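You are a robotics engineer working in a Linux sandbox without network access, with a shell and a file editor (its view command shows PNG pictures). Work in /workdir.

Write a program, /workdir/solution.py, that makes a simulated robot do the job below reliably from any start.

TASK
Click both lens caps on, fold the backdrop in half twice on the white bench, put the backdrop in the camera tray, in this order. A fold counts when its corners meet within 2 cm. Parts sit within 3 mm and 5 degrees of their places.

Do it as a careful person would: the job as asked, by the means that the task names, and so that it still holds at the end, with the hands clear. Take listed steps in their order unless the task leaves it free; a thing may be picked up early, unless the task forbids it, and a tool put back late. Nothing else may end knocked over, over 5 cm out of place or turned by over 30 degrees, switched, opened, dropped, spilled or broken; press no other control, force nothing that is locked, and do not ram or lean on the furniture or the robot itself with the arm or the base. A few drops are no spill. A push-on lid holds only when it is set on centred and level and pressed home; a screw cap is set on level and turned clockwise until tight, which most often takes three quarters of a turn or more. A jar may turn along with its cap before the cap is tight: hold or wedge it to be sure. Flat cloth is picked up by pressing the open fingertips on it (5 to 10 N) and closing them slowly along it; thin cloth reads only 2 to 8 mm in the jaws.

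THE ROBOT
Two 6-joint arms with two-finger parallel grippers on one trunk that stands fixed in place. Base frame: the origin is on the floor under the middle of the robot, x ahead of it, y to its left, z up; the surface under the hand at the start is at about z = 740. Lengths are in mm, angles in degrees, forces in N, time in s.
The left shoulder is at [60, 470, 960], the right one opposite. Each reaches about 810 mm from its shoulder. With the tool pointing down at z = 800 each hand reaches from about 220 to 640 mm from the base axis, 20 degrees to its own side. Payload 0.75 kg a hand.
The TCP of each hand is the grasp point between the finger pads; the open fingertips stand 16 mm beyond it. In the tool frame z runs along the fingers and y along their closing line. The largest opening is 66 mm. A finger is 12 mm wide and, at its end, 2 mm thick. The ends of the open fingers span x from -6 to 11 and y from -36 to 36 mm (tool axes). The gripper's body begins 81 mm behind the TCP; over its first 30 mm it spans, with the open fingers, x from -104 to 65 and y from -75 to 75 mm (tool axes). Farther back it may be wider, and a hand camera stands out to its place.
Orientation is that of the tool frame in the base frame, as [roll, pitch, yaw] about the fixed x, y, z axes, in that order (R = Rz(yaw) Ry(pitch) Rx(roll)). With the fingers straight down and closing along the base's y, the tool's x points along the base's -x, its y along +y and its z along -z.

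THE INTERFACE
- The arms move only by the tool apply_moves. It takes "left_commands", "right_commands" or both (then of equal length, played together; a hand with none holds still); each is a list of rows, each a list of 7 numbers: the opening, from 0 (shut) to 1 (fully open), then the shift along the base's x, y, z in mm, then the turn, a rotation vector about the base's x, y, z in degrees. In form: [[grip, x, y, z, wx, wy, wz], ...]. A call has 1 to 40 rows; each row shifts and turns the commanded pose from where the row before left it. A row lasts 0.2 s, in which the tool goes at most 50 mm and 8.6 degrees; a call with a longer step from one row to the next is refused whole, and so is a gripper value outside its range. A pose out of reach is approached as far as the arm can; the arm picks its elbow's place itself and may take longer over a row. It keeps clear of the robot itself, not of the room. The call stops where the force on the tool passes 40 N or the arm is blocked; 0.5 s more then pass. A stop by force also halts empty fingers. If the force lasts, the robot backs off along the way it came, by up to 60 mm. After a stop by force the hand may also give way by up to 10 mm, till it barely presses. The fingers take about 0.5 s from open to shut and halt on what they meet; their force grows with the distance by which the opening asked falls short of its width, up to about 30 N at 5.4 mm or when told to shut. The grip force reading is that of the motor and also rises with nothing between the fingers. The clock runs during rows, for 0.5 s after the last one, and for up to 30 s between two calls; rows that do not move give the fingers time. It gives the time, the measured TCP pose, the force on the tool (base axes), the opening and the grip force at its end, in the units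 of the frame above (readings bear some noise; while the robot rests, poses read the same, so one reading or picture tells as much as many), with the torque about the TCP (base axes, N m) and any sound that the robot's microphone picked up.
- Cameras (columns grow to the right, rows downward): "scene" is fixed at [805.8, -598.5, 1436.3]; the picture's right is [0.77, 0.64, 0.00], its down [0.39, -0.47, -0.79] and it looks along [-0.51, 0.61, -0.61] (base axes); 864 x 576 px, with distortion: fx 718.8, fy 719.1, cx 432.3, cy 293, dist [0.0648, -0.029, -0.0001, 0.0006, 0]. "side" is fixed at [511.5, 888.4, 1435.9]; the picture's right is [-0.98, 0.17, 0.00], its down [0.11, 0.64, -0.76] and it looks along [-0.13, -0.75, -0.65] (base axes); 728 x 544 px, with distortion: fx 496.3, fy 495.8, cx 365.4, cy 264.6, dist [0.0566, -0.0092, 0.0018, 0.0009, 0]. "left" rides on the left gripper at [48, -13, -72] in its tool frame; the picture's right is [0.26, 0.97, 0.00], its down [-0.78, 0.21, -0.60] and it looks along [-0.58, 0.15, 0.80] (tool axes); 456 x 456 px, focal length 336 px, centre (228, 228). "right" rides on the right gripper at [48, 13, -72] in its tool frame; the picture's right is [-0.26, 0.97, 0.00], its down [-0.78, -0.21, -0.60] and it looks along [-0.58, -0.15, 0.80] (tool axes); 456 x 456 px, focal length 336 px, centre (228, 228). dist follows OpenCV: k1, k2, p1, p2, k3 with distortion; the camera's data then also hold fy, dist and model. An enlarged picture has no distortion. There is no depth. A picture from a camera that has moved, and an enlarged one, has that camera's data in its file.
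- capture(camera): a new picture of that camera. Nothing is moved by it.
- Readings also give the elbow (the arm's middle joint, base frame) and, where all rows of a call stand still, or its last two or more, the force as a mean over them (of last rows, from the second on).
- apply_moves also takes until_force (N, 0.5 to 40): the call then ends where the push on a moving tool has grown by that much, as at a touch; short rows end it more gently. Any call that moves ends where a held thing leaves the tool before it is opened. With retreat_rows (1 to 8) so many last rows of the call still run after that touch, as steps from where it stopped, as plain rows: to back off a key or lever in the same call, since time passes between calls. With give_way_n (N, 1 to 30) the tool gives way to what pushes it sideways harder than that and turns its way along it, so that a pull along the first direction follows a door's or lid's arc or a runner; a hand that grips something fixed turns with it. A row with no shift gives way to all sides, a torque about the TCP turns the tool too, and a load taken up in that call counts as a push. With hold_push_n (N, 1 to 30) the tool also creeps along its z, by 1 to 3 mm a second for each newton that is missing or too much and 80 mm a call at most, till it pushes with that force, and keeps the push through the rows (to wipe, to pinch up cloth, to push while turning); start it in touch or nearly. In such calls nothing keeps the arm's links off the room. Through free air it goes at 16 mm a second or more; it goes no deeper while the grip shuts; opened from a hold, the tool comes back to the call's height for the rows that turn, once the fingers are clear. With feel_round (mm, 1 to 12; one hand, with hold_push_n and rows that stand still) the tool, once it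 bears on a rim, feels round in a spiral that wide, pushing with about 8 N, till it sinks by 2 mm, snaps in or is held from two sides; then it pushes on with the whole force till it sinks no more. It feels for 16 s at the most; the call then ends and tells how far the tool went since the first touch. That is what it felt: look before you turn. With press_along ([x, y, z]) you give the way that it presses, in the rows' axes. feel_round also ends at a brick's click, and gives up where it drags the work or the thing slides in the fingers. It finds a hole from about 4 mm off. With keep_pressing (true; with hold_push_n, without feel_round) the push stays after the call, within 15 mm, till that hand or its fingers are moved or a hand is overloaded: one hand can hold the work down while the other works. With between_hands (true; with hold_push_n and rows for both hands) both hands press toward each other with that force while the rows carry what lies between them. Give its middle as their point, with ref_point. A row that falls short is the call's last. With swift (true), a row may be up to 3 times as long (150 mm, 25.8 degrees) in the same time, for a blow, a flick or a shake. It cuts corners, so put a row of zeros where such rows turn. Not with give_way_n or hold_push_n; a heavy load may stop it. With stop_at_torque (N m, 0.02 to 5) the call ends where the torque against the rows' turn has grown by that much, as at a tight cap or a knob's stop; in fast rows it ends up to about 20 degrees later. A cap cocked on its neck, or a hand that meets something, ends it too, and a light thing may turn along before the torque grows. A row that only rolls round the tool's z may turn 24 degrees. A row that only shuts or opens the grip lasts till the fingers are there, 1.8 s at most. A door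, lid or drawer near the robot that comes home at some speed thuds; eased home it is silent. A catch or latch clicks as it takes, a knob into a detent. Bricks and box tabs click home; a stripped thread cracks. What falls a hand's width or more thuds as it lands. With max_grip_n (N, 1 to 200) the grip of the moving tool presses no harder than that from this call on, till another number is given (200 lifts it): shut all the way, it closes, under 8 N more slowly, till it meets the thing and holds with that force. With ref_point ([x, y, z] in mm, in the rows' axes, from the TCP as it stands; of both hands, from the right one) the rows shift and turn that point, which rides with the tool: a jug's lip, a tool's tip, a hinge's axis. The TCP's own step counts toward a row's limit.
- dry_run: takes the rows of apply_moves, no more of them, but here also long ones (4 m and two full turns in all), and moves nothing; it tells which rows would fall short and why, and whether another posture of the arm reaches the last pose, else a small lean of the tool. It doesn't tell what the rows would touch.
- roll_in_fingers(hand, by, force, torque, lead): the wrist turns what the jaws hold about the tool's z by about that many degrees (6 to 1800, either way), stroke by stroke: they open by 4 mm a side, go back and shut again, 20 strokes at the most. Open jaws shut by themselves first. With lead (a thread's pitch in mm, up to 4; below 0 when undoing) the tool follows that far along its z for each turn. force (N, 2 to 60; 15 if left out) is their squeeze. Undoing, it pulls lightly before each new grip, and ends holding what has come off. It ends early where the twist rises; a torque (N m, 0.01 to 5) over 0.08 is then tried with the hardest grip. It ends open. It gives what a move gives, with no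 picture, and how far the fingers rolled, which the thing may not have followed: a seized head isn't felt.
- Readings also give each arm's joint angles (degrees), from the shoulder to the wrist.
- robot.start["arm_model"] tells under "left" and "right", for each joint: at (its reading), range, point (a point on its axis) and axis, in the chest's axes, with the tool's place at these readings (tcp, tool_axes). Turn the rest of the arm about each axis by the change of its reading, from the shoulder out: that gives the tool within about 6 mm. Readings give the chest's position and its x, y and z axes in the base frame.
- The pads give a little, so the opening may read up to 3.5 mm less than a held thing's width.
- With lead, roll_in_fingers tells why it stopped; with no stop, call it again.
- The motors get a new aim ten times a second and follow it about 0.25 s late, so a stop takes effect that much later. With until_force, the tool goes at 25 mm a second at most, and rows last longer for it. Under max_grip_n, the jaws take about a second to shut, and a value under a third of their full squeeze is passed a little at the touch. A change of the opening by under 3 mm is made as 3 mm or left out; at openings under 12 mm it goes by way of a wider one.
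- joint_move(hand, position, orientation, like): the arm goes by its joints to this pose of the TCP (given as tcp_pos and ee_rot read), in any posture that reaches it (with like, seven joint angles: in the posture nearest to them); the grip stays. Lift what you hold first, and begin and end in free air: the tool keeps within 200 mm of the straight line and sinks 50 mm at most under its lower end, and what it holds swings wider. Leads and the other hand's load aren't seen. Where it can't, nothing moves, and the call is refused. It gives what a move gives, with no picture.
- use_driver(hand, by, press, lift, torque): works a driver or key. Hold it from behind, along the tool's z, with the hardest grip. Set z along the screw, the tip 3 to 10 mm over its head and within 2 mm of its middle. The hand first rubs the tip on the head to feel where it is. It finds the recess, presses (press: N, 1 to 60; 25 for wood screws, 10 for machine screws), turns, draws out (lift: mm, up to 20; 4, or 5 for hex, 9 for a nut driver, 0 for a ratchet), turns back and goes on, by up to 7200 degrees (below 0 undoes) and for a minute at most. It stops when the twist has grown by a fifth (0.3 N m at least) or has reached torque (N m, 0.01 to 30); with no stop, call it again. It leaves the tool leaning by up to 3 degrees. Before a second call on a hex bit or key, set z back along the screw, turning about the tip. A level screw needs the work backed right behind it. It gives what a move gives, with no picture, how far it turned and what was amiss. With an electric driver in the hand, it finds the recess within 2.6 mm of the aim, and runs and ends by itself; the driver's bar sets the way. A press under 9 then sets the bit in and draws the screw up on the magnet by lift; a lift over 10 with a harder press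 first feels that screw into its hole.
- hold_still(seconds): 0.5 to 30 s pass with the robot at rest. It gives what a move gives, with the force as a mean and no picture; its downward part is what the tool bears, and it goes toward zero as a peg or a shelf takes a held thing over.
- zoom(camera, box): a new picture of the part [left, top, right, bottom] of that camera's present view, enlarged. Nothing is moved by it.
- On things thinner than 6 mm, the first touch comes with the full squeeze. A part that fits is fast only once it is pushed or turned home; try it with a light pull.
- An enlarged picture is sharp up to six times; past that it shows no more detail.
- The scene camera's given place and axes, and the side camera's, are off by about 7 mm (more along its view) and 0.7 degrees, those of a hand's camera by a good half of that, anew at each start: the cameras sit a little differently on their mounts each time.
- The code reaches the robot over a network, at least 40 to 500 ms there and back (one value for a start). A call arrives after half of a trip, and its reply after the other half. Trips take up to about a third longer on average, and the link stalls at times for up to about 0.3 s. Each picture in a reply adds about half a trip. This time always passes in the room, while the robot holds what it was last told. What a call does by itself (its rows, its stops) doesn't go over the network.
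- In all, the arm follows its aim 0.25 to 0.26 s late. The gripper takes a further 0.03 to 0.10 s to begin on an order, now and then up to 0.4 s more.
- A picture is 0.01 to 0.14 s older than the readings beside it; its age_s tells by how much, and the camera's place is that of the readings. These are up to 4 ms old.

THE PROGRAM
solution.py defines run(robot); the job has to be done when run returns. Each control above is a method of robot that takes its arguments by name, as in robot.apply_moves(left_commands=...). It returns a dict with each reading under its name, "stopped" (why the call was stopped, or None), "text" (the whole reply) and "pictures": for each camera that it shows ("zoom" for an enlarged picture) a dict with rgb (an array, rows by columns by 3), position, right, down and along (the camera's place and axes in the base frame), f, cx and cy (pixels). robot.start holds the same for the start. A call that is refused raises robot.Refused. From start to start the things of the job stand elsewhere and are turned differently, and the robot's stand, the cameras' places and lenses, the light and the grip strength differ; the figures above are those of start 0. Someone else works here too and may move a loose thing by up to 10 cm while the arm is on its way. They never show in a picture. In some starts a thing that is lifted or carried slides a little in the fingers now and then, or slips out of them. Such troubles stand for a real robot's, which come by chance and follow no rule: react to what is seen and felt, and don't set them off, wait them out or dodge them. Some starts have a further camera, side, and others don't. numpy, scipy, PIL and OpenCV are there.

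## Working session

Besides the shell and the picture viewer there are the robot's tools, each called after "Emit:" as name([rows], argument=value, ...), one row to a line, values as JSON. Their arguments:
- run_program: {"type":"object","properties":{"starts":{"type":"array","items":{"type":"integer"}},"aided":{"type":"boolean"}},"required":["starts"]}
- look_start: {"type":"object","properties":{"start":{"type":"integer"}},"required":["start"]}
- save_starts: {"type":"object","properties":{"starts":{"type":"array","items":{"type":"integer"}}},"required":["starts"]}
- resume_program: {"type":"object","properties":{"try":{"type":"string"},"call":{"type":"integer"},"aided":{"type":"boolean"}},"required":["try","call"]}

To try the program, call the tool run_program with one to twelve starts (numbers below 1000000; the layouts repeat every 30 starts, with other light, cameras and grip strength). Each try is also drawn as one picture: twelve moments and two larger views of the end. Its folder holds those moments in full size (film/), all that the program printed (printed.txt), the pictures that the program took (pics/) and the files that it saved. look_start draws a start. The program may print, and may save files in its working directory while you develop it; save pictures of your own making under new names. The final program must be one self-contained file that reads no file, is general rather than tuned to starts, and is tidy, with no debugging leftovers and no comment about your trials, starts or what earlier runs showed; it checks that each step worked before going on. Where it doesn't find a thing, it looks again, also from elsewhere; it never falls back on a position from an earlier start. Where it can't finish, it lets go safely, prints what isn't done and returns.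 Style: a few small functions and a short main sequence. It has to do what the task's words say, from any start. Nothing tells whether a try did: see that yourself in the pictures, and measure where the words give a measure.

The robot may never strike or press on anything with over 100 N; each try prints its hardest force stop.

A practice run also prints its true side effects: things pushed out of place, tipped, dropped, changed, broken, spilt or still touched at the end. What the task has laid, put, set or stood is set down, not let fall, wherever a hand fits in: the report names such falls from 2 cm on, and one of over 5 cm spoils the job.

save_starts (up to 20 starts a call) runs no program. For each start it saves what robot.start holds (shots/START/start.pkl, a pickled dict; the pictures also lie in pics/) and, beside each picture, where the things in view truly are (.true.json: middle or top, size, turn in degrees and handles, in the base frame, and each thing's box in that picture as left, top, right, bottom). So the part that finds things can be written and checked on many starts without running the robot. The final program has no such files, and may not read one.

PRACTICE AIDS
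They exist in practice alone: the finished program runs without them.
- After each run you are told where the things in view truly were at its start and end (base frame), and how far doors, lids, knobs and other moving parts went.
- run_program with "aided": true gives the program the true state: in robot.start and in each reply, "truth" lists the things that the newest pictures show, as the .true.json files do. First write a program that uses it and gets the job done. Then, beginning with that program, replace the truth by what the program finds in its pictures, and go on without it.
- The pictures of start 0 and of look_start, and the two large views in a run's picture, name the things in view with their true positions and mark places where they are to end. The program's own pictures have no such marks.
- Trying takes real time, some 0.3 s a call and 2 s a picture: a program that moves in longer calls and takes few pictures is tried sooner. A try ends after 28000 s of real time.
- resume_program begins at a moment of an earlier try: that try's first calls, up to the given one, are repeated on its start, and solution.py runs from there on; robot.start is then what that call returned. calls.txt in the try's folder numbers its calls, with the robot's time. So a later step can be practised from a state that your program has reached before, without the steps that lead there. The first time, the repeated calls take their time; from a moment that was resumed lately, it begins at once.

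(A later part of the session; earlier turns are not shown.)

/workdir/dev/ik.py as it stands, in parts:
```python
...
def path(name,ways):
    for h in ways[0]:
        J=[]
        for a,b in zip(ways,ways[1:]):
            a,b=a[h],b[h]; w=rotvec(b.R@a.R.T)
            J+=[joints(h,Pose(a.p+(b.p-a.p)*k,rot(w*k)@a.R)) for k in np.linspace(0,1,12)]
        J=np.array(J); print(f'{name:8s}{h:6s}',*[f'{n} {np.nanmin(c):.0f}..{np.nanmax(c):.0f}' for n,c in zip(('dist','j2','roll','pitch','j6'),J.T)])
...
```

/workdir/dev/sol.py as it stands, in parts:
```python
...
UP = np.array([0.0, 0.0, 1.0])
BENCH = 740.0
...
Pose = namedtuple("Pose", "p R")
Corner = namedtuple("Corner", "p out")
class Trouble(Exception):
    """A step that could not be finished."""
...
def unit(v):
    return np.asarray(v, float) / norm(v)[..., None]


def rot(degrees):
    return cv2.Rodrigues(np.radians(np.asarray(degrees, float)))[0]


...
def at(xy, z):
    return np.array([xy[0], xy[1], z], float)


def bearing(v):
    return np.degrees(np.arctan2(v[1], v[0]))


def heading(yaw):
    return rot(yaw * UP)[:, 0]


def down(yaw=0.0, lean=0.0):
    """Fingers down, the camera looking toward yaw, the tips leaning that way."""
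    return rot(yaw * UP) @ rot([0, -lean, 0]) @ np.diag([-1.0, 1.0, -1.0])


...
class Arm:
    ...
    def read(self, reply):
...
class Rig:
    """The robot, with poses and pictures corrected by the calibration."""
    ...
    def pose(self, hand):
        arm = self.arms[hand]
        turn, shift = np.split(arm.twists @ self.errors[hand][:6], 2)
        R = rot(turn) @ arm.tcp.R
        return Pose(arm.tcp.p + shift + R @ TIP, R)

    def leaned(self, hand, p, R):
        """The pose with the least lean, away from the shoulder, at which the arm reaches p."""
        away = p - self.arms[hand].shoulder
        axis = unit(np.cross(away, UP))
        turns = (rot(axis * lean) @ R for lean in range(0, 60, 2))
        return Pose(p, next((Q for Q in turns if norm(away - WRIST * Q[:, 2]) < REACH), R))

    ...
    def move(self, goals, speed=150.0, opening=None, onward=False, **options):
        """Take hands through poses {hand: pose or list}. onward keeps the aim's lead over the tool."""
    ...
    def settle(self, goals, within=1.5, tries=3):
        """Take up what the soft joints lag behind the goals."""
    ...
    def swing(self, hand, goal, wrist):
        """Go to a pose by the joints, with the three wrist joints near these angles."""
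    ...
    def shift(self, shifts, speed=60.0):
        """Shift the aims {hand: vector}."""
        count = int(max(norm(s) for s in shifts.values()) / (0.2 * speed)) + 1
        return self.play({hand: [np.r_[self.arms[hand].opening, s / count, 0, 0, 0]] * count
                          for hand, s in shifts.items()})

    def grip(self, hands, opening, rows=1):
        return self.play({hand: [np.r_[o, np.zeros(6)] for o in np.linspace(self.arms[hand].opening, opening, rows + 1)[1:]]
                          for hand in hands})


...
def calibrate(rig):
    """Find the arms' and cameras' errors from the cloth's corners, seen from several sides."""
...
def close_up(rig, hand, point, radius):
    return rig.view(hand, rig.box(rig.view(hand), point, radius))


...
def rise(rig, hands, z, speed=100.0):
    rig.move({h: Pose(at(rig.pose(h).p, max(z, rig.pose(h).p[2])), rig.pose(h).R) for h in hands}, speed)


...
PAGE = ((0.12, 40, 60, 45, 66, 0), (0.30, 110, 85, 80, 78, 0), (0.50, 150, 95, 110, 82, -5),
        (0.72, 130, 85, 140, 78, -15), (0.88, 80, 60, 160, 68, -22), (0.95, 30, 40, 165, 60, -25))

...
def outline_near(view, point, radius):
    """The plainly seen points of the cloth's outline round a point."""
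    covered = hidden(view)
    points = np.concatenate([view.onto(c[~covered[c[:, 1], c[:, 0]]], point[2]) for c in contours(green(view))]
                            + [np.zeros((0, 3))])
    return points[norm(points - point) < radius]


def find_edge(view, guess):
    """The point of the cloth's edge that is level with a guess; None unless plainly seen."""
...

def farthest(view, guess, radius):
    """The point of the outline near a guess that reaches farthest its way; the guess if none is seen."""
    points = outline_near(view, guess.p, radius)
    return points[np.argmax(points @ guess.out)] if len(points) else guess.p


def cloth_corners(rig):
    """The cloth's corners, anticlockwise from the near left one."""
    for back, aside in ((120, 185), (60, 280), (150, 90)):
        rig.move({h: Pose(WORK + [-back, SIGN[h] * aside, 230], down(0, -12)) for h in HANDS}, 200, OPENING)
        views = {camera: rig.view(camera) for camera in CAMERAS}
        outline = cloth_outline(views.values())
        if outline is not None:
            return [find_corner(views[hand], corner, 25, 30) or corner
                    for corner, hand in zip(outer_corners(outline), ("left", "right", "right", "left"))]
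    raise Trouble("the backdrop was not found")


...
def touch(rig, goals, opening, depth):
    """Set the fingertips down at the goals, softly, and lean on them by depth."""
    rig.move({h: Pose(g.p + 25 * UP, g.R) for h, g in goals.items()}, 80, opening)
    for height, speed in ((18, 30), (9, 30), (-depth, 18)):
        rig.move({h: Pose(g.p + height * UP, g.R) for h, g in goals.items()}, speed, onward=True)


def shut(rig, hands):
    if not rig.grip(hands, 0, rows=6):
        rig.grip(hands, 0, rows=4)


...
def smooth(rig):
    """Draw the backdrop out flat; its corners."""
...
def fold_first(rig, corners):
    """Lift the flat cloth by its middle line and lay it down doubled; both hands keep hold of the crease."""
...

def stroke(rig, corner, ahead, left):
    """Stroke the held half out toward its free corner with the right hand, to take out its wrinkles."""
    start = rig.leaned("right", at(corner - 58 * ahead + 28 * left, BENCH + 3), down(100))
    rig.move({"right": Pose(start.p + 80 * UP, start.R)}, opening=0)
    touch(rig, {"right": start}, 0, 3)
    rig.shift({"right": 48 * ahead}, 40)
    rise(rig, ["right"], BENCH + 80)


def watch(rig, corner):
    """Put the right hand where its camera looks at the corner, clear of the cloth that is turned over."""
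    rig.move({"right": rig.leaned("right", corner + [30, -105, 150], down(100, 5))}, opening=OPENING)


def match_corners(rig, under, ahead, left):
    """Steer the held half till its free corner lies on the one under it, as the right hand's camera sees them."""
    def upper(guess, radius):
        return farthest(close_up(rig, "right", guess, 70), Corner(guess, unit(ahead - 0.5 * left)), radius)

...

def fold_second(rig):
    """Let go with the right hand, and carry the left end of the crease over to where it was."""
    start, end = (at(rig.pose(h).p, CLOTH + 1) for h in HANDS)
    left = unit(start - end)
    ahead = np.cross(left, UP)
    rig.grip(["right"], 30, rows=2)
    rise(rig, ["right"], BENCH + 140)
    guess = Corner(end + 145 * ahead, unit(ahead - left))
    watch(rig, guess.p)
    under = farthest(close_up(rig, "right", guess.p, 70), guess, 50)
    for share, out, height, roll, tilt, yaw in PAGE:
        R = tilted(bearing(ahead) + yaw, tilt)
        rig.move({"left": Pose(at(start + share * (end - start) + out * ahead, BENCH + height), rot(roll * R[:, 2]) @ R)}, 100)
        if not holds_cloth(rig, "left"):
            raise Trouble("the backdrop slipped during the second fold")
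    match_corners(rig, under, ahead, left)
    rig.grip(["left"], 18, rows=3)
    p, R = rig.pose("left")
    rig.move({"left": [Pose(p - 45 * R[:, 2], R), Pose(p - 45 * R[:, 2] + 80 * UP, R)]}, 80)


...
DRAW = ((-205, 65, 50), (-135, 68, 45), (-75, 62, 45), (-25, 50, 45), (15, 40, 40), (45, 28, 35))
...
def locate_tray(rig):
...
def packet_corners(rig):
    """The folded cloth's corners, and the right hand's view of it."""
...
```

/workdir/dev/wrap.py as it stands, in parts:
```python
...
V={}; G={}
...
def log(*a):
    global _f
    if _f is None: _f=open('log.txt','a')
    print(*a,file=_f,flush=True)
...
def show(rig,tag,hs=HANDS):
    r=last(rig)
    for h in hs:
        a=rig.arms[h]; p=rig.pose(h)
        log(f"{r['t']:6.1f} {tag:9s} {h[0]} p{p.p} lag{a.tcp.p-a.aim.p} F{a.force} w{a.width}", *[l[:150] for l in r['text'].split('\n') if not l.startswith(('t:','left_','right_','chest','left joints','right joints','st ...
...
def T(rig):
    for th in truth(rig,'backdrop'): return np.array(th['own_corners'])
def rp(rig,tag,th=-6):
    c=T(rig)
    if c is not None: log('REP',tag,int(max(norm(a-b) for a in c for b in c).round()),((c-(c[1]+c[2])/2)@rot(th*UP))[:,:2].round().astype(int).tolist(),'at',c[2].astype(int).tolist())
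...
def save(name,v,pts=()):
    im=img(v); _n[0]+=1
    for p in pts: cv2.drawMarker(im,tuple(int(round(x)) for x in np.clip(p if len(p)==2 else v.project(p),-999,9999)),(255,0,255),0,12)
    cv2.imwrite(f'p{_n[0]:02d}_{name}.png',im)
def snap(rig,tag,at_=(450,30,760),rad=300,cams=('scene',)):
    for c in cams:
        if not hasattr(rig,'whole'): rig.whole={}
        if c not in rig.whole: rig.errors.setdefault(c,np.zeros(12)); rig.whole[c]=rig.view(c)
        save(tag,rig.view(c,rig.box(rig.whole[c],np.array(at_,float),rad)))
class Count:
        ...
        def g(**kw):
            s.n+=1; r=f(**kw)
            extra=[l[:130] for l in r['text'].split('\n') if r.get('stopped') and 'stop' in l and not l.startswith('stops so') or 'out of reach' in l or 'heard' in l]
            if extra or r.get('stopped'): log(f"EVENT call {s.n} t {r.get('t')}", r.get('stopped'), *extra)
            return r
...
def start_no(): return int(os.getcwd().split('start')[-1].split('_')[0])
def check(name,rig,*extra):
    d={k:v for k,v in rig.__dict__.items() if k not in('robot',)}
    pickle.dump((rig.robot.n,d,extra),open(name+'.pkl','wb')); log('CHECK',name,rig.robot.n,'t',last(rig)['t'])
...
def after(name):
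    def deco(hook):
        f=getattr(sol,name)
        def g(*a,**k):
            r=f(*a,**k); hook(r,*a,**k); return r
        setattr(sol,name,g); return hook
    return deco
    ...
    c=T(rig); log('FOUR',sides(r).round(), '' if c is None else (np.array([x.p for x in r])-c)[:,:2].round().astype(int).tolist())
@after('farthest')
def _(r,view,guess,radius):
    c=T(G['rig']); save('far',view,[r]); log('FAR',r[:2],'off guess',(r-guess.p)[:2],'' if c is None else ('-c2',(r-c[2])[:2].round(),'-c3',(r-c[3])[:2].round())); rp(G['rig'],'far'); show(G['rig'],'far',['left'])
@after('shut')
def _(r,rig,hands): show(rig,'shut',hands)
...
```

```bash
cd /workdir/dev
python3 - <<'EOF'
s=open('sol.py').read()
s=s.replace("(0.88, 80, 60, 160, 68, -22), (0.95, 30, 40, 165, 60, -25))","(0.87, 80, 60, 160, 68, -22), (0.925, 30, 40, 165, 60, -25))")
old=s[s.index("def farthest"):s.index("def cloth_corners")]
s=s.replace(old,'''def farthest(points, way, otherwise):
    return points[np.argmax(points @ way)] if len(points) else otherwise


''')
old=s[s.index("def stroke"):s.index("def watch")]
s=s.replace(old,'''def stroke(rig, corner, ahead, left):
    """Stroke the held half out toward its free corner with the right hand, to take out its wrinkles."""
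    end = rig.leaned("right", at(corner - 10 * ahead + 26 * left, BENCH + 3), down(100))
    start = Pose(end.p - 44 * ahead, end.R)
    rig.move({"right": Pose(start.p + 80 * UP, start.R)}, opening=0)
    touch(rig, {"right": start}, 0, 3)
    rig.shift({"right": end.p - start.p}, 40)
    rise(rig, ["right"], BENCH + 80)


''')
old=s[s.index("    def upper(guess"):s.index("def fold_second")]
s=s.replace(old,'''    def upper():
        points = outline_near(close_up(rig, "right", under + 20 * (ahead + left), 70), under + 25 * (ahead + left), 60)
        if not any((points - under) @ ahead > 7):
            raise Trouble("the free corner of the second fold was not seen")
        return farthest(points[(points - under) @ ahead > 7], ahead - left, None)

    stroke(rig, upper(), ahead, left)
    watch(rig, under)
    under = farthest(outline_near(close_up(rig, "right", under, 70), under, 35), 0.4 * ahead - left, under)
    for aim, height in ((17 * ahead + 13 * left, 26), (1 * ahead + 2 * left, 22)):
        gap, (p, R) = under + aim - upper(), rig.pose("left")
        goal = {"left": Pose(at(p + gap - 0.65 * (gap @ ahead) * left, BENCH + height), R)}
        rig.move(goal, 40, onward=True)
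        rig.settle(goal, within=2.5, tries=2)


''')
s=s.replace('''    guess = Corner(end + 145 * ahead, unit(ahead - left))
    watch(rig, guess.p)
    under = farthest(close_up(rig, "right", guess.p, 70), guess, 50)
''','''    under = end + 145 * ahead
    watch(rig, under)
    under = farthest(outline_near(close_up(rig, "right", under, 70), under, 50), ahead - left, under)
''')
open('sol.py','w').write(s)
s=open('wrap.py').read()
old=s[s.index("@after('farthest')"):s.index("@after('shut')")]
s=s.replace(old,'''@after('outline_near')
def _(r,view,*a): G['view']=view
@after('farthest')
def _(r,*a):
    c=T(G['rig']); save('far',G['view'],[r]); log('FAR',r[:2],'' if c is None else (r-c)[:,:2].round().astype(int).tolist()); rp(G['rig'],'far')
''')
open('wrap.py','w').write(s)
EOF
cat > stowx.py <<'EOF'
from wrap import *
def stow(rig):
    side=V['edge']=='side'
    tilted = lambda yaw, tilt: rot(yaw * UP) @ rot([0, -tilt, 0]) @ down(90)
    rig.swing("left", Pose(np.array([380, 150, BENCH + 230]), down(-30)), (0, 80, 0))
    tray = sol.locate_tray(rig)
    corners, view = sol.packet_corners(rig)
    a, b = (corners[3].p, corners[0].p) if side else (corners[1].p, corners[0].p)
    along = unit(b - a)
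    guess = Corner(a + V['g'] * along, np.cross(UP, along) * (-1 if side else 1))
    edge = find_edge(view, guess) or guess
    rig.move({"right": Pose(np.array([330, -330, BENCH + 250]), down())})
    if not side:
        rig.move({"left": Pose(np.array([400, 150, BENCH + 230]), down(-10))}, 200)
        rig.swing("left", Pose(np.array([400, 60, BENCH + 160]), tilted(-5, 55)), (110, -50, 20)); log('JOINTS', rig.arms['left'].joints)
    way = -guess.out; skew = 12 if side else 0; log('EDGE', edge.p, bearing(way))
    R = tilted(bearing(way) + skew, 56)
    start = Pose(at(edge.p - 12 * way + 14 * heading(bearing(way) + skew), BENCH + 20), R)
    rig.move({"left": Pose(start.p + 70 * UP, R)}, opening=44)
    sol.touch(rig, {"left": start}, 44, 2)
    ease = max(rig.pose("left").p[2] - start.p[2], 0)
    for f, l, u in ((18, 10, ease), (20, 60, 0), (18, -50, 0)):
        rig.shift({"left": f * way + l * along + u * UP}, 40); show(rig, 'slice', ['left'])
    sol.shut(rig, ["left"]); rp(rig, 'scooped'); log('W', rig.arms['left'].width)
    p = rig.pose('left').p; g = (p - a) @ along; log('G', g.round(), ((p - edge.p) @ way - 14).round())
    yaw = bearing(tray.out) - 180 + skew; out = np.cross(tray.out, UP)
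    lane = tray.p + ((88 - g) if side else (g - 102)) * out
    ways = [Pose(at(lane + 12 * out - 305 * tray.out, BENCH + 45), tilted(yaw, 55))] if side else [Pose(np.array([430, 10, BENCH + 40]), tilted(-32, 55)), Pose(np.array([425, 120, BENCH + 55]), tilted(-58, 55))]
    ways += [Pose(lane + (past + (8 if side else -8)) * tray.out + height * UP, tilted(yaw, tilt)) for past, height, tilt in DRAW]
    for w in ways:
        rig.move({"left": w}, 60); show(rig, 'carry', ['left'])
    rp(rig, 'in', 0 if side else -90)
    rig.grip(["left"], 50, rows=3)
    p = rig.pose("left").p + (8 if side else 20) * tray.out
    rig.move({"left": [Pose(p, tilted(yaw, 30)), Pose(p, tilted(yaw - 10, 15)), Pose(p + 130 * UP, tilted(yaw - 15, 15))]}, 60, 56)
    rp(rig, 'end', 0 if side else -90); snap(rig, 'end', (465, 405, 750), 170)
EOF
cat > var.py <<'EOF'
K=[('near',90),('side',65),('side',65)]
VAR={s:dict(zip(('edge','g'),K[i%3])) for i,s in enumerate([2,7,10,13,17,20,4,18,32,37,40,43])}
VAR[43]=dict(edge='near',g=70)
EOF
cat > ../solution.py <<'EOF'
import sys; sys.path.insert(0,'/workdir/dev')
from stowx import *
from var import VAR
def run(robot):
    V.update(VAR[start_no()]); log(V)
    rig=G['rig']=Rig(Count(robot)); sol.calibrate(rig)
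    try:
        corners=sol.smooth(rig); check('flat',rig,corners)
        sol.fold_first(rig,corners); check('lay1',rig)
        sol.fold_second(rig); check('page',rig); stow(rig)
    except Trouble as e: log('TROUBLE',e); snap(rig,'trouble')
EOF
python3 -c "
import stowx
from ik import *
R=lambda y,t:rot(y * UP) @ rot([0, -t, 0]) @ down(90)
P=lambda x,y,z,R:{'left':Pose(np.array([x,y,740.+z]),R)}
W=[P(400,405,300,down(0,-15)),P(540,20,90,R(-85,56)),P(540,20,20,R(-85,56)),P(520,-35,20,R(-85,56)),P(490,100,45,R(-78,55)),P(480,200,65,R(-78,50)),P(480,460,28,R(-78,35)),P(480,470,160,R(-93,15))]
for i in range(len(W)-1): path(str(i),W[i:i+2])
"
```

```text
0       left   dist 489..541 j2 20..64 roll -68..-2 pitch 47..105 j6 -15..8
1       left   dist 541..546 j2 64..73 roll -74..-68 pitch 45..47 j6 8..16
2       left   dist 546..559 j2 73..76 roll -74..-72 pitch 41..45 j6 10..16
3       left   dist 445..559 j2 54..76 roll -92..-72 pitch 39..41 j6 10..38
4       left   dist 403..445 j2 45..54 roll -92..-79 pitch 40..44 j6 36..38
5       left   dist 393..413 j2 43..46 roll -79..-46 pitch 44..53 j6 36..37
6       left   dist 413..455 j2 30..46 roll -46..-16 pitch 53..71 j6 16..36
```

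Emit:
run_program(starts=[2,7,10,13,17,20,4,18,32,37,40,43], aided=true)

```text
start 2: the program ran to its end; ended at 170 s after 124 calls; force stops 0; side effects: none; picture: runs/040_start2/film.png
truly, at the start (base frame, mm): lens cap middle [368.0, -241.0, 747.0], turned -97.0 degrees; lens cap middle [296.0, -319.0, 747.0], turned -55.0 degrees; backdrop middle [495.0, 29.0, 751.0], its own corners [[350.0, 154.0, 741.0], [403.0, -125.0, 741.0], [639.0, -96.0, 741.0], [592.0, 188.0, 741.0]], 53% lying open; white bench top [595.0, 470.0, 740.0], turned -90.0 degrees; backdrop tray top [465.0, 405.0, 744.0], turned -90.0 degrees; camera tray middle [465.0, 405.0, 757.0], turned -90.0 degrees
truly, at the end (base frame, mm): lens cap middle [368.0, -241.0, 747.0], turned -97.0 degrees; lens cap middle [296.0, -319.0, 747.0], turned -55.0 degrees; backdrop middle [456.0, 402.0, 752.0], its own corners [[371.0, 317.0, 749.0], [367.0, 317.0, 746.0], [362.0, 317.0, 748.0], [379.0, 317.0, 748.0]], 25% lying open; white bench top [595.0, 470.0, 740.0], turned -90.0 degrees; backdrop tray top [465.0, 406.0, 744.0], turned -90.0 degrees; camera tray middle [465.0, 406.0, 757.0], turned -90.0 degrees; stack tube middle [525.0, 610.0, 790.0], turned -90.0 degrees; test slug middle [395.0, 640.0, 752.0], turned -90.0 degrees; tube bridge middle [515.0, 710.0, 763.0], turned -95.0 degrees; test slug middle [375.0, 720.0, 752.0], turned -90.0 degrees; filter bowl middle [575.0, -630.0, 790.0], turned -90.0 degrees

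start 7: the program ran to its end; ended at 195 s after 121 calls; force stops 0; side effects: none; picture: runs/040_start7/film.png
truly, at the start (base frame, mm): lens cap middle [380.0, -228.0, 747.0], turned -55.0 degrees; lens cap middle [288.0, -302.0, 747.0], turned -90.0 degrees; backdrop middle [495.0, 29.0, 751.0], its own corners [[350.0, 154.0, 741.0], [403.0, -125.0, 741.0], [639.0, -96.0, 741.0], [592.0, 188.0, 741.0]], 53% lying open; white bench top [595.0, 470.0, 740.0], turned -90.0 degrees; backdrop tray top [465.0, 405.0, 744.0], turned -90.0 degrees; camera tray middle [465.0, 405.0, 757.0], turned -90.0 degrees
truly, at the end (base frame, mm): lens cap middle [380.0, -228.0, 747.0], turned -55.0 degrees; lens cap middle [288.0, -302.0, 747.0], turned -90.0 degrees; backdrop middle [459.0, 401.0, 749.0], its own corners [[535.0, 311.0, 749.0], [536.0, 305.0, 746.0], [536.0, 303.0, 748.0], [541.0, 316.0, 748.0]], 26% lying open; white bench top [595.0, 470.0, 740.0], turned -90.0 degrees; backdrop tray top [464.0, 412.0, 744.0], turned -90.0 degrees; camera tray middle [464.0, 412.0, 757.0], turned -90.0 degrees; stack tube middle [525.0, 610.0, 790.0], turned -90.0 degrees; test slug middle [395.0, 640.0, 752.0], turned -90.0 degrees; tube bridge middle [515.0, 710.0, 763.0], turned -95.0 degrees; test slug middle [375.0, 720.0, 752.0], turned -90.0 degrees; clamp nut middle [355.0, 820.0, 755.0], turned -90.0 degrees; filter bowl middle [575.0, -630.0, 790.0], turned -90.0 degrees; clamp nut middle [355.0, 890.0, 755.0], turned -90.0 degrees

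start 10: the program ran to its end; ended at 209 s after 121 calls; force stops 0; side effects: none; picture: runs/040_start10/film.png
truly, at the start (base frame, mm): lens cap middle [332.0, -256.0, 747.0], turned -95.0 degrees; lens cap middle [372.0, -370.0, 747.0], turned -89.0 degrees; backdrop middle [495.0, 29.0, 751.0], its own corners [[350.0, 154.0, 741.0], [403.0, -125.0, 741.0], [639.0, -96.0, 741.0], [592.0, 188.0, 741.0]], 53% lying open; white bench top [595.0, 470.0, 740.0], turned -90.0 degrees; backdrop tray top [465.0, 405.0, 744.0], turned -90.0 degrees
truly, at the end (base frame, mm): lens cap middle [332.0, -256.0, 747.0], turned -95.0 degrees; lens cap middle [372.0, -370.0, 747.0], turned -89.0 degrees; backdrop middle [463.0, 397.0, 749.0], its own corners [[547.0, 314.0, 749.0], [548.0, 307.0, 746.0], [548.0, 303.0, 748.0], [551.0, 315.0, 749.0]], 27% lying open; white bench top [595.0, 470.0, 740.0], turned -90.0 degrees; backdrop tray top [465.0, 408.0, 744.0], turned -90.0 degrees; camera tray middle [465.0, 408.0, 757.0], turned -90.0 degrees; stack tube middle [525.0, 610.0, 790.0], turned -90.0 degrees; test slug middle [395.0, 640.0, 752.0], turned -90.0 degrees; tube bridge middle [515.0, 710.0, 763.0], turned -95.0 degrees; test slug middle [375.0, 720.0, 752.0], turned -90.0 degrees; clamp nut middle [355.0, 820.0, 755.0], turned -90.0 degrees; filter bowl middle [575.0, -630.0, 790.0], turned -90.0 degrees

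start 13: the program ran to its end; ended at 156 s after 124 calls; force stops 0; side effects: none; picture: runs/040_start13/film.png
truly, at the start (base frame, mm): lens cap middle [357.0, -236.0, 747.0], turned -69.0 degrees; lens cap middle [336.0, -313.0, 747.0], turned -108.0 degrees; backdrop middle [495.0, 29.0, 751.0], its own corners [[350.0, 154.0, 741.0], [403.0, -125.0, 741.0], [639.0, -96.0, 741.0], [592.0, 188.0, 741.0]], 53% lying open; white bench top [595.0, 470.0, 740.0], turned -90.0 degrees; backdrop tray top [465.0, 405.0, 744.0], turned -90.0 degrees; camera tray middle [465.0, 405.0, 757.0], turned -90.0 degrees
truly, at the end (base frame, mm): lens cap middle [357.0, -236.0, 747.0], turned -69.0 degrees; lens cap middle [336.0, -313.0, 747.0], turned -108.0 degrees; backdrop middle [452.0, 394.0, 751.0], its own corners [[367.0, 315.0, 748.0], [382.0, 283.0, 750.0], [372.0, 298.0, 746.0], [381.0, 312.0, 749.0]], 27% lying open; white bench top [595.0, 470.0, 740.0], turned -90.0 degrees; backdrop tray top [465.0, 405.0, 744.0], turned -90.0 degrees; camera tray middle [465.0, 405.0, 757.0], turned -90.0 degrees; stack tube middle [525.0, 610.0, 790.0], turned -90.0 degrees; test slug middle [395.0, 640.0, 752.0], turned -90.0 degrees; tube bridge middle [515.0, 710.0, 763.0], turned -95.0 degrees; test slug middle [375.0, 720.0, 752.0], turned -90.0 degrees; filter bowl middle [575.0, -630.0, 790.0], turned -90.0 degrees

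start 17: the program ran to its end; ended at 189 s after 121 calls; force stops 0; side effects: none; picture: runs/040_start17/film.png
truly, at the start (base frame, mm): lens cap middle [319.0, -245.0, 747.0], turned -89.0 degrees; lens cap middle [333.0, -362.0, 747.0], turned -90.0 degrees; backdrop middle [495.0, 29.0, 751.0], its own corners [[350.0, 154.0, 741.0], [403.0, -125.0, 741.0], [639.0, -96.0, 741.0], [592.0, 188.0, 741.0]], 53% lying open; white bench top [595.0, 470.0, 740.0], turned -90.0 degrees; backdrop tray top [465.0, 405.0, 744.0], turned -90.0 degrees; camera tray middle [465.0, 405.0, 757.0], turned -90.0 degrees
truly, at the end (base frame, mm): lens cap middle [319.0, -245.0, 747.0], turned -89.0 degrees; lens cap middle [333.0, -362.0, 747.0], turned -90.0 degrees; backdrop middle [452.0, 397.0, 749.0], its own corners [[525.0, 304.0, 750.0], [530.0, 303.0, 746.0], [531.0, 301.0, 748.0], [529.0, 307.0, 749.0]], 26% lying open; white bench top [595.0, 470.0, 740.0], turned -90.0 degrees; backdrop tray top [464.0, 412.0, 744.0], turned -90.0 degrees; camera tray middle [464.0, 412.0, 757.0], turned -90.0 degrees; stack tube middle [525.0, 610.0, 790.0], turned -90.0 degrees; test slug middle [395.0, 640.0, 752.0], turned -90.0 degrees; tube bridge middle [515.0, 710.0, 763.0], turned -95.0 degrees; test slug middle [375.0, 720.0, 752.0], turned -90.0 degrees; clamp nut middle [355.0, 820.0, 755.0], turned -90.0 degrees; filter bowl middle [575.0, -630.0, 790.0], turned -90.0 degrees; clamp nut middle [355.0, 890.0, 755.0], turned -90.0 degrees

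start 20: the program ran to its end; ended at 183 s after 121 calls; force stops 0; side effects: none; picture: runs/040_start20/film.png
truly, at the start (base frame, mm): lens cap middle [294.0, -271.0, 747.0], turned -56.0 degrees; lens cap middle [353.0, -358.0, 747.0], turned -69.0 degrees; backdrop middle [495.0, 29.0, 751.0], its own corners [[350.0, 154.0, 741.0], [403.0, -125.0, 741.0], [639.0, -96.0, 741.0], [592.0, 188.0, 741.0]], 53% lying open; white bench top [595.0, 470.0, 740.0], turned -90.0 degrees; backdrop tray top [465.0, 405.0, 744.0], turned -90.0 degrees
truly, at the end (base frame, mm): lens cap middle [294.0, -271.0, 747.0], turned -56.0 degrees; lens cap middle [353.0, -358.0, 747.0], turned -69.0 degrees; backdrop middle [461.0, 394.0, 749.0], its own corners [[545.0, 314.0, 750.0], [540.0, 300.0, 746.0], [542.0, 295.0, 748.0], [546.0, 312.0, 748.0]], 27% lying open; white bench top [595.0, 470.0, 740.0], turned -90.0 degrees; backdrop tray top [464.0, 417.0, 744.0], turned -90.0 degrees; camera tray middle [464.0, 417.0, 757.0], turned -90.0 degrees; stack tube middle [525.0, 610.0, 790.0], turned -90.0 degrees; test slug middle [395.0, 640.0, 752.0], turned -90.0 degrees; tube bridge middle [515.0, 710.0, 763.0], turned -95.0 degrees; test slug middle [375.0, 720.0, 752.0], turned -90.0 degrees; clamp nut middle [355.0, 820.0, 755.0], turned -90.0 degrees; filter bowl middle [575.0, -630.0, 790.0], turned -90.0 degrees

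start 4: the program ran to its end; ended at 175 s after 123 calls; force stops 0; side effects: none; picture: runs/040_start4/film.png
truly, at the start (base frame, mm): lens cap middle [350.0, -252.0, 747.0], turned -69.0 degrees; lens cap middle [290.0, -349.0, 747.0], turned -94.0 degrees; backdrop middle [495.0, 29.0, 751.0], its own corners [[350.0, 154.0, 741.0], [403.0, -125.0, 741.0], [639.0, -96.0, 741.0], [592.0, 188.0, 741.0]], 53% lying open; white bench top [595.0, 470.0, 740.0], turned -90.0 degrees; backdrop tray top [465.0, 405.0, 744.0], turned -90.0 degrees; camera tray middle [465.0, 405.0, 757.0], turned -90.0 degrees
truly, at the end (base frame, mm): lens cap middle [350.0, -252.0, 747.0], turned -69.0 degrees; lens cap middle [290.0, -349.0, 747.0], turned -94.0 degrees; backdrop middle [452.0, 399.0, 751.0], its own corners [[370.0, 311.0, 749.0], [379.0, 305.0, 746.0], [369.0, 305.0, 747.0], [375.0, 307.0, 749.0]], 26% lying open; white bench top [595.0, 470.0, 740.0], turned -90.0 degrees; backdrop tray top [465.0, 406.0, 744.0], turned -90.0 degrees; camera tray middle [465.0, 406.0, 757.0], turned -90.0 degrees; stack tube middle [525.0, 610.0, 790.0], turned -90.0 degrees; test slug middle [395.0, 640.0, 752.0], turned -90.0 degrees; tube bridge middle [515.0, 710.0, 763.0], turned -95.0 degrees; test slug middle [375.0, 720.0, 752.0], turned -90.0 degrees; clamp nut middle [355.0, 820.0, 755.0], turned -90.0 degrees; filter bowl middle [575.0, -630.0, 790.0], turned -90.0 degrees

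start 18: the program ran to its end; ended at 171 s after 119 calls; force stops 0; side effects: none; picture: runs/040_start18/film.png
truly, at the start (base frame, mm): lens cap middle [309.0, -250.0, 747.0], turned -61.0 degrees; lens cap middle [469.0, -375.0, 747.0], turned -87.0 degrees; backdrop middle [495.0, 29.0, 751.0], its own corners [[350.0, 154.0, 741.0], [403.0, -125.0, 741.0], [639.0, -96.0, 741.0], [592.0, 188.0, 741.0]], 53% lying open; white bench top [595.0, 470.0, 740.0], turned -90.0 degrees; backdrop tray top [465.0, 405.0, 744.0], turned -90.0 degrees; camera tray middle [465.0, 405.0, 757.0], turned -90.0 degrees
truly, at the end (base frame, mm): lens cap middle [309.0, -250.0, 747.0], turned -61.0 degrees; lens cap middle [469.0, -375.0, 747.0], turned -87.0 degrees; backdrop middle [454.0, 400.0, 749.0], its own corners [[530.0, 305.0, 748.0], [531.0, 309.0, 745.0], [531.0, 306.0, 747.0], [534.0, 308.0, 748.0]], 27% lying open; white bench top [595.0, 470.0, 740.0], turned -90.0 degrees; backdrop tray top [465.0, 407.0, 744.0], turned -90.0 degrees; camera tray middle [465.0, 407.0, 757.0], turned -90.0 degrees; stack tube middle [525.0, 610.0, 790.0], turned -90.0 degrees; test slug middle [395.0, 640.0, 752.0], turned -90.0 degrees; tube bridge middle [515.0, 710.0, 763.0], turned -95.0 degrees; test slug middle [375.0, 720.0, 752.0], turned -90.0 degrees; clamp nut middle [355.0, 820.0, 755.0], turned -90.0 degrees; filter bowl middle [575.0, -630.0, 790.0], turned -90.0 degrees

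start 32: the program ran to its end; ended at 161 s after 122 calls; force stops 0; side effects: none; picture: runs/040_start32/film.png
truly, at the start (base frame, mm): lens cap middle [368.0, -241.0, 747.0], turned -97.0 degrees; lens cap middle [296.0, -319.0, 747.0], turned -55.0 degrees; backdrop middle [495.0, 29.0, 751.0], its own corners [[350.0, 154.0, 741.0], [403.0, -125.0, 741.0], [639.0, -96.0, 741.0], [592.0, 188.0, 741.0]], 53% lying open; white bench top [595.0, 470.0, 740.0], turned -90.0 degrees; backdrop tray top [465.0, 405.0, 744.0], turned -90.0 degrees; camera tray middle [465.0, 405.0, 757.0], turned -90.0 degrees
truly, at the end (base frame, mm): lens cap middle [368.0, -241.0, 747.0], turned -97.0 degrees; lens cap middle [296.0, -319.0, 747.0], turned -55.0 degrees; backdrop middle [467.0, 396.0, 750.0], its own corners [[550.0, 312.0, 750.0], [549.0, 306.0, 747.0], [547.0, 300.0, 748.0], [556.0, 315.0, 748.0]], 28% lying open; white bench top [595.0, 470.0, 740.0], turned -90.0 degrees; backdrop tray top [465.0, 407.0, 744.0], turned -90.0 degrees; camera tray middle [465.0, 407.0, 757.0], turned -90.0 degrees; stack tube middle [525.0, 610.0, 790.0], turned -90.0 degrees; test slug middle [395.0, 640.0, 752.0], turned -90.0 degrees; tube bridge middle [515.0, 710.0, 763.0], turned -95.0 degrees; test slug middle [375.0, 720.0, 752.0], turned -90.0 degrees; clamp nut middle [355.0, 820.0, 755.0], turned -90.0 degrees; filter bowl middle [575.0, -630.0, 790.0], turned -90.0 degrees

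start 37: the program ran to its end; ended at 169 s after 122 calls; force stops 0; side effects: none; picture: runs/040_start37/film.png
truly, at the start (base frame, mm): lens cap middle [380.0, -228.0, 747.0], turned -55.0 degrees; lens cap middle [288.0, -302.0, 747.0], turned -90.0 degrees; backdrop middle [495.0, 29.0, 751.0], its own corners [[350.0, 154.0, 741.0], [403.0, -125.0, 741.0], [639.0, -96.0, 741.0], [592.0, 188.0, 741.0]], 53% lying open; white bench top [595.0, 470.0, 740.0], turned -90.0 degrees; backdrop tray top [465.0, 405.0, 744.0], turned -90.0 degrees; camera tray middle [465.0, 405.0, 757.0], turned -90.0 degrees
truly, at the end (base frame, mm): lens cap middle [380.0, -228.0, 747.0], turned -55.0 degrees; lens cap middle [288.0, -302.0, 747.0], turned -90.0 degrees; backdrop middle [457.0, 401.0, 750.0], its own corners [[377.0, 313.0, 749.0], [380.0, 305.0, 746.0], [371.0, 308.0, 747.0], [383.0, 309.0, 749.0]], 27% lying open; white bench top [595.0, 470.0, 740.0], turned -90.0 degrees; backdrop tray top [465.0, 406.0, 744.0], turned -90.0 degrees; camera tray middle [465.0, 406.0, 757.0], turned -90.0 degrees; stack tube middle [525.0, 610.0, 790.0], turned -90.0 degrees; test slug middle [395.0, 640.0, 752.0], turned -90.0 degrees; tube bridge middle [515.0, 710.0, 763.0], turned -95.0 degrees; test slug middle [375.0, 720.0, 752.0], turned -90.0 degrees; clamp nut middle [355.0, 820.0, 755.0], turned -90.0 degrees; filter bowl middle [575.0, -630.0, 790.0], turned -90.0 degrees

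start 40: the program ran to its end; ended at 162 s after 121 calls; force stops 0; side effects: none; picture: runs/040_start40/film.png
truly, at the start (base frame, mm): lens cap middle [332.0, -256.0, 747.0], turned -95.0 degrees; lens cap middle [372.0, -370.0, 747.0], turned -89.0 degrees; backdrop middle [495.0, 29.0, 751.0], its own corners [[350.0, 154.0, 741.0], [403.0, -125.0, 741.0], [639.0, -96.0, 741.0], [592.0, 188.0, 741.0]], 53% lying open; white bench top [595.0, 470.0, 740.0], turned -90.0 degrees; backdrop tray top [465.0, 405.0, 744.0], turned -90.0 degrees
truly, at the end (base frame, mm): lens cap middle [332.0, -256.0, 747.0], turned -95.0 degrees; lens cap middle [372.0, -370.0, 747.0], turned -89.0 degrees; backdrop middle [457.0, 404.0, 749.0], its own corners [[532.0, 313.0, 750.0], [527.0, 302.0, 747.0], [529.0, 301.0, 749.0], [532.0, 313.0, 748.0]], 27% lying open; white bench top [595.0, 470.0, 740.0], turned -90.0 degrees; backdrop tray top [465.0, 412.0, 744.0], turned -90.0 degrees; camera tray middle [465.0, 412.0, 757.0], turned -90.0 degrees; stack tube middle [525.0, 610.0, 790.0], turned -90.0 degrees; test slug middle [395.0, 640.0, 752.0], turned -90.0 degrees; tube bridge middle [515.0, 710.0, 763.0], turned -95.0 degrees; test slug middle [375.0, 720.0, 752.0], turned -90.0 degrees; clamp nut middle [355.0, 820.0, 755.0], turned -90.0 degrees; filter bowl middle [575.0, -630.0, 790.0], turned -90.0 degrees

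start 43: the program ran to its end; ended at 165 s after 124 calls; force stops 0; side effects: none; picture: runs/040_start43/film.png
truly, at the start (base frame, mm): lens cap middle [357.0, -236.0, 747.0], turned -69.0 degrees; lens cap middle [336.0, -313.0, 747.0], turned -108.0 degrees; backdrop middle [495.0, 29.0, 751.0], its own corners [[350.0, 154.0, 741.0], [403.0, -125.0, 741.0], [639.0, -96.0, 741.0], [592.0, 188.0, 741.0]], 53% lying open; white bench top [595.0, 470.0, 740.0], turned -90.0 degrees; backdrop tray top [465.0, 405.0, 744.0], turned -90.0 degrees; camera tray middle [465.0, 405.0, 757.0], turned -90.0 degrees
truly, at the end (base frame, mm): lens cap middle [357.0, -236.0, 747.0], turned -69.0 degrees; lens cap middle [336.0, -313.0, 747.0], turned -108.0 degrees; backdrop middle [458.0, 391.0, 751.0], its own corners [[359.0, 320.0, 750.0], [366.0, 315.0, 748.0], [352.0, 330.0, 745.0], [364.0, 321.0, 748.0]], 25% lying open; white bench top [595.0, 470.0, 740.0], turned -90.0 degrees; backdrop tray top [465.0, 406.0, 744.0], turned -90.0 degrees; camera tray middle [465.0, 406.0, 757.0], turned -90.0 degrees; stack tube middle [525.0, 610.0, 790.0], turned -90.0 degrees; test slug middle [395.0, 640.0, 752.0], turned -90.0 degrees; tube bridge middle [515.0, 710.0, 763.0], turned -95.0 degrees; test slug middle [375.0, 720.0, 752.0], turned -90.0 degrees; filter bowl middle [575.0, -630.0, 790.0], turned -90.0 degrees
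```

```bash
cd /workdir; ls; ls dev; wc -l dev/sol.py dev/stowx.py dev/wrap.py solution.py; cat solution.py
```

```text
dev
m.png
pics
runs
shots
solution.py
start0
__pycache__
cal.pkl
cal.py
cal2.py
cal3.py
caps.py
cloth.py
col.py
core.py
dbg.py
exp2.py
fold.py
g.sh
ik.py
lens.py
lib0.py
m_scene_0.png
m_scene_12.png
m_scene_18.png
m_scene_24.png
m_scene_6.png
mo.py
mont.py
ms.py
o.png
o2.png
sol.py
stowx.py
t.py
tips.py
tips2.py
var.py
wrap.py
  803 dev/sol.py
   36 dev/stowx.py
   91 dev/wrap.py
   11 solution.py
  941 total
import sys; sys.path.insert(0,'/workdir/dev')
from stowx import *
from var import VAR
def run(robot):
    V.update(VAR[start_no()]); log(V)
    rig=G['rig']=Rig(Count(robot)); sol.calibrate(rig)
    try:
        corners=sol.smooth(rig); check('flat',rig,corners)
        sol.fold_first(rig,corners); check('lay1',rig)
        sol.fold_second(rig); check('page',rig); stow(rig)
    except Trouble as e: log('TROUBLE',e); snap(rig,'trouble')
```

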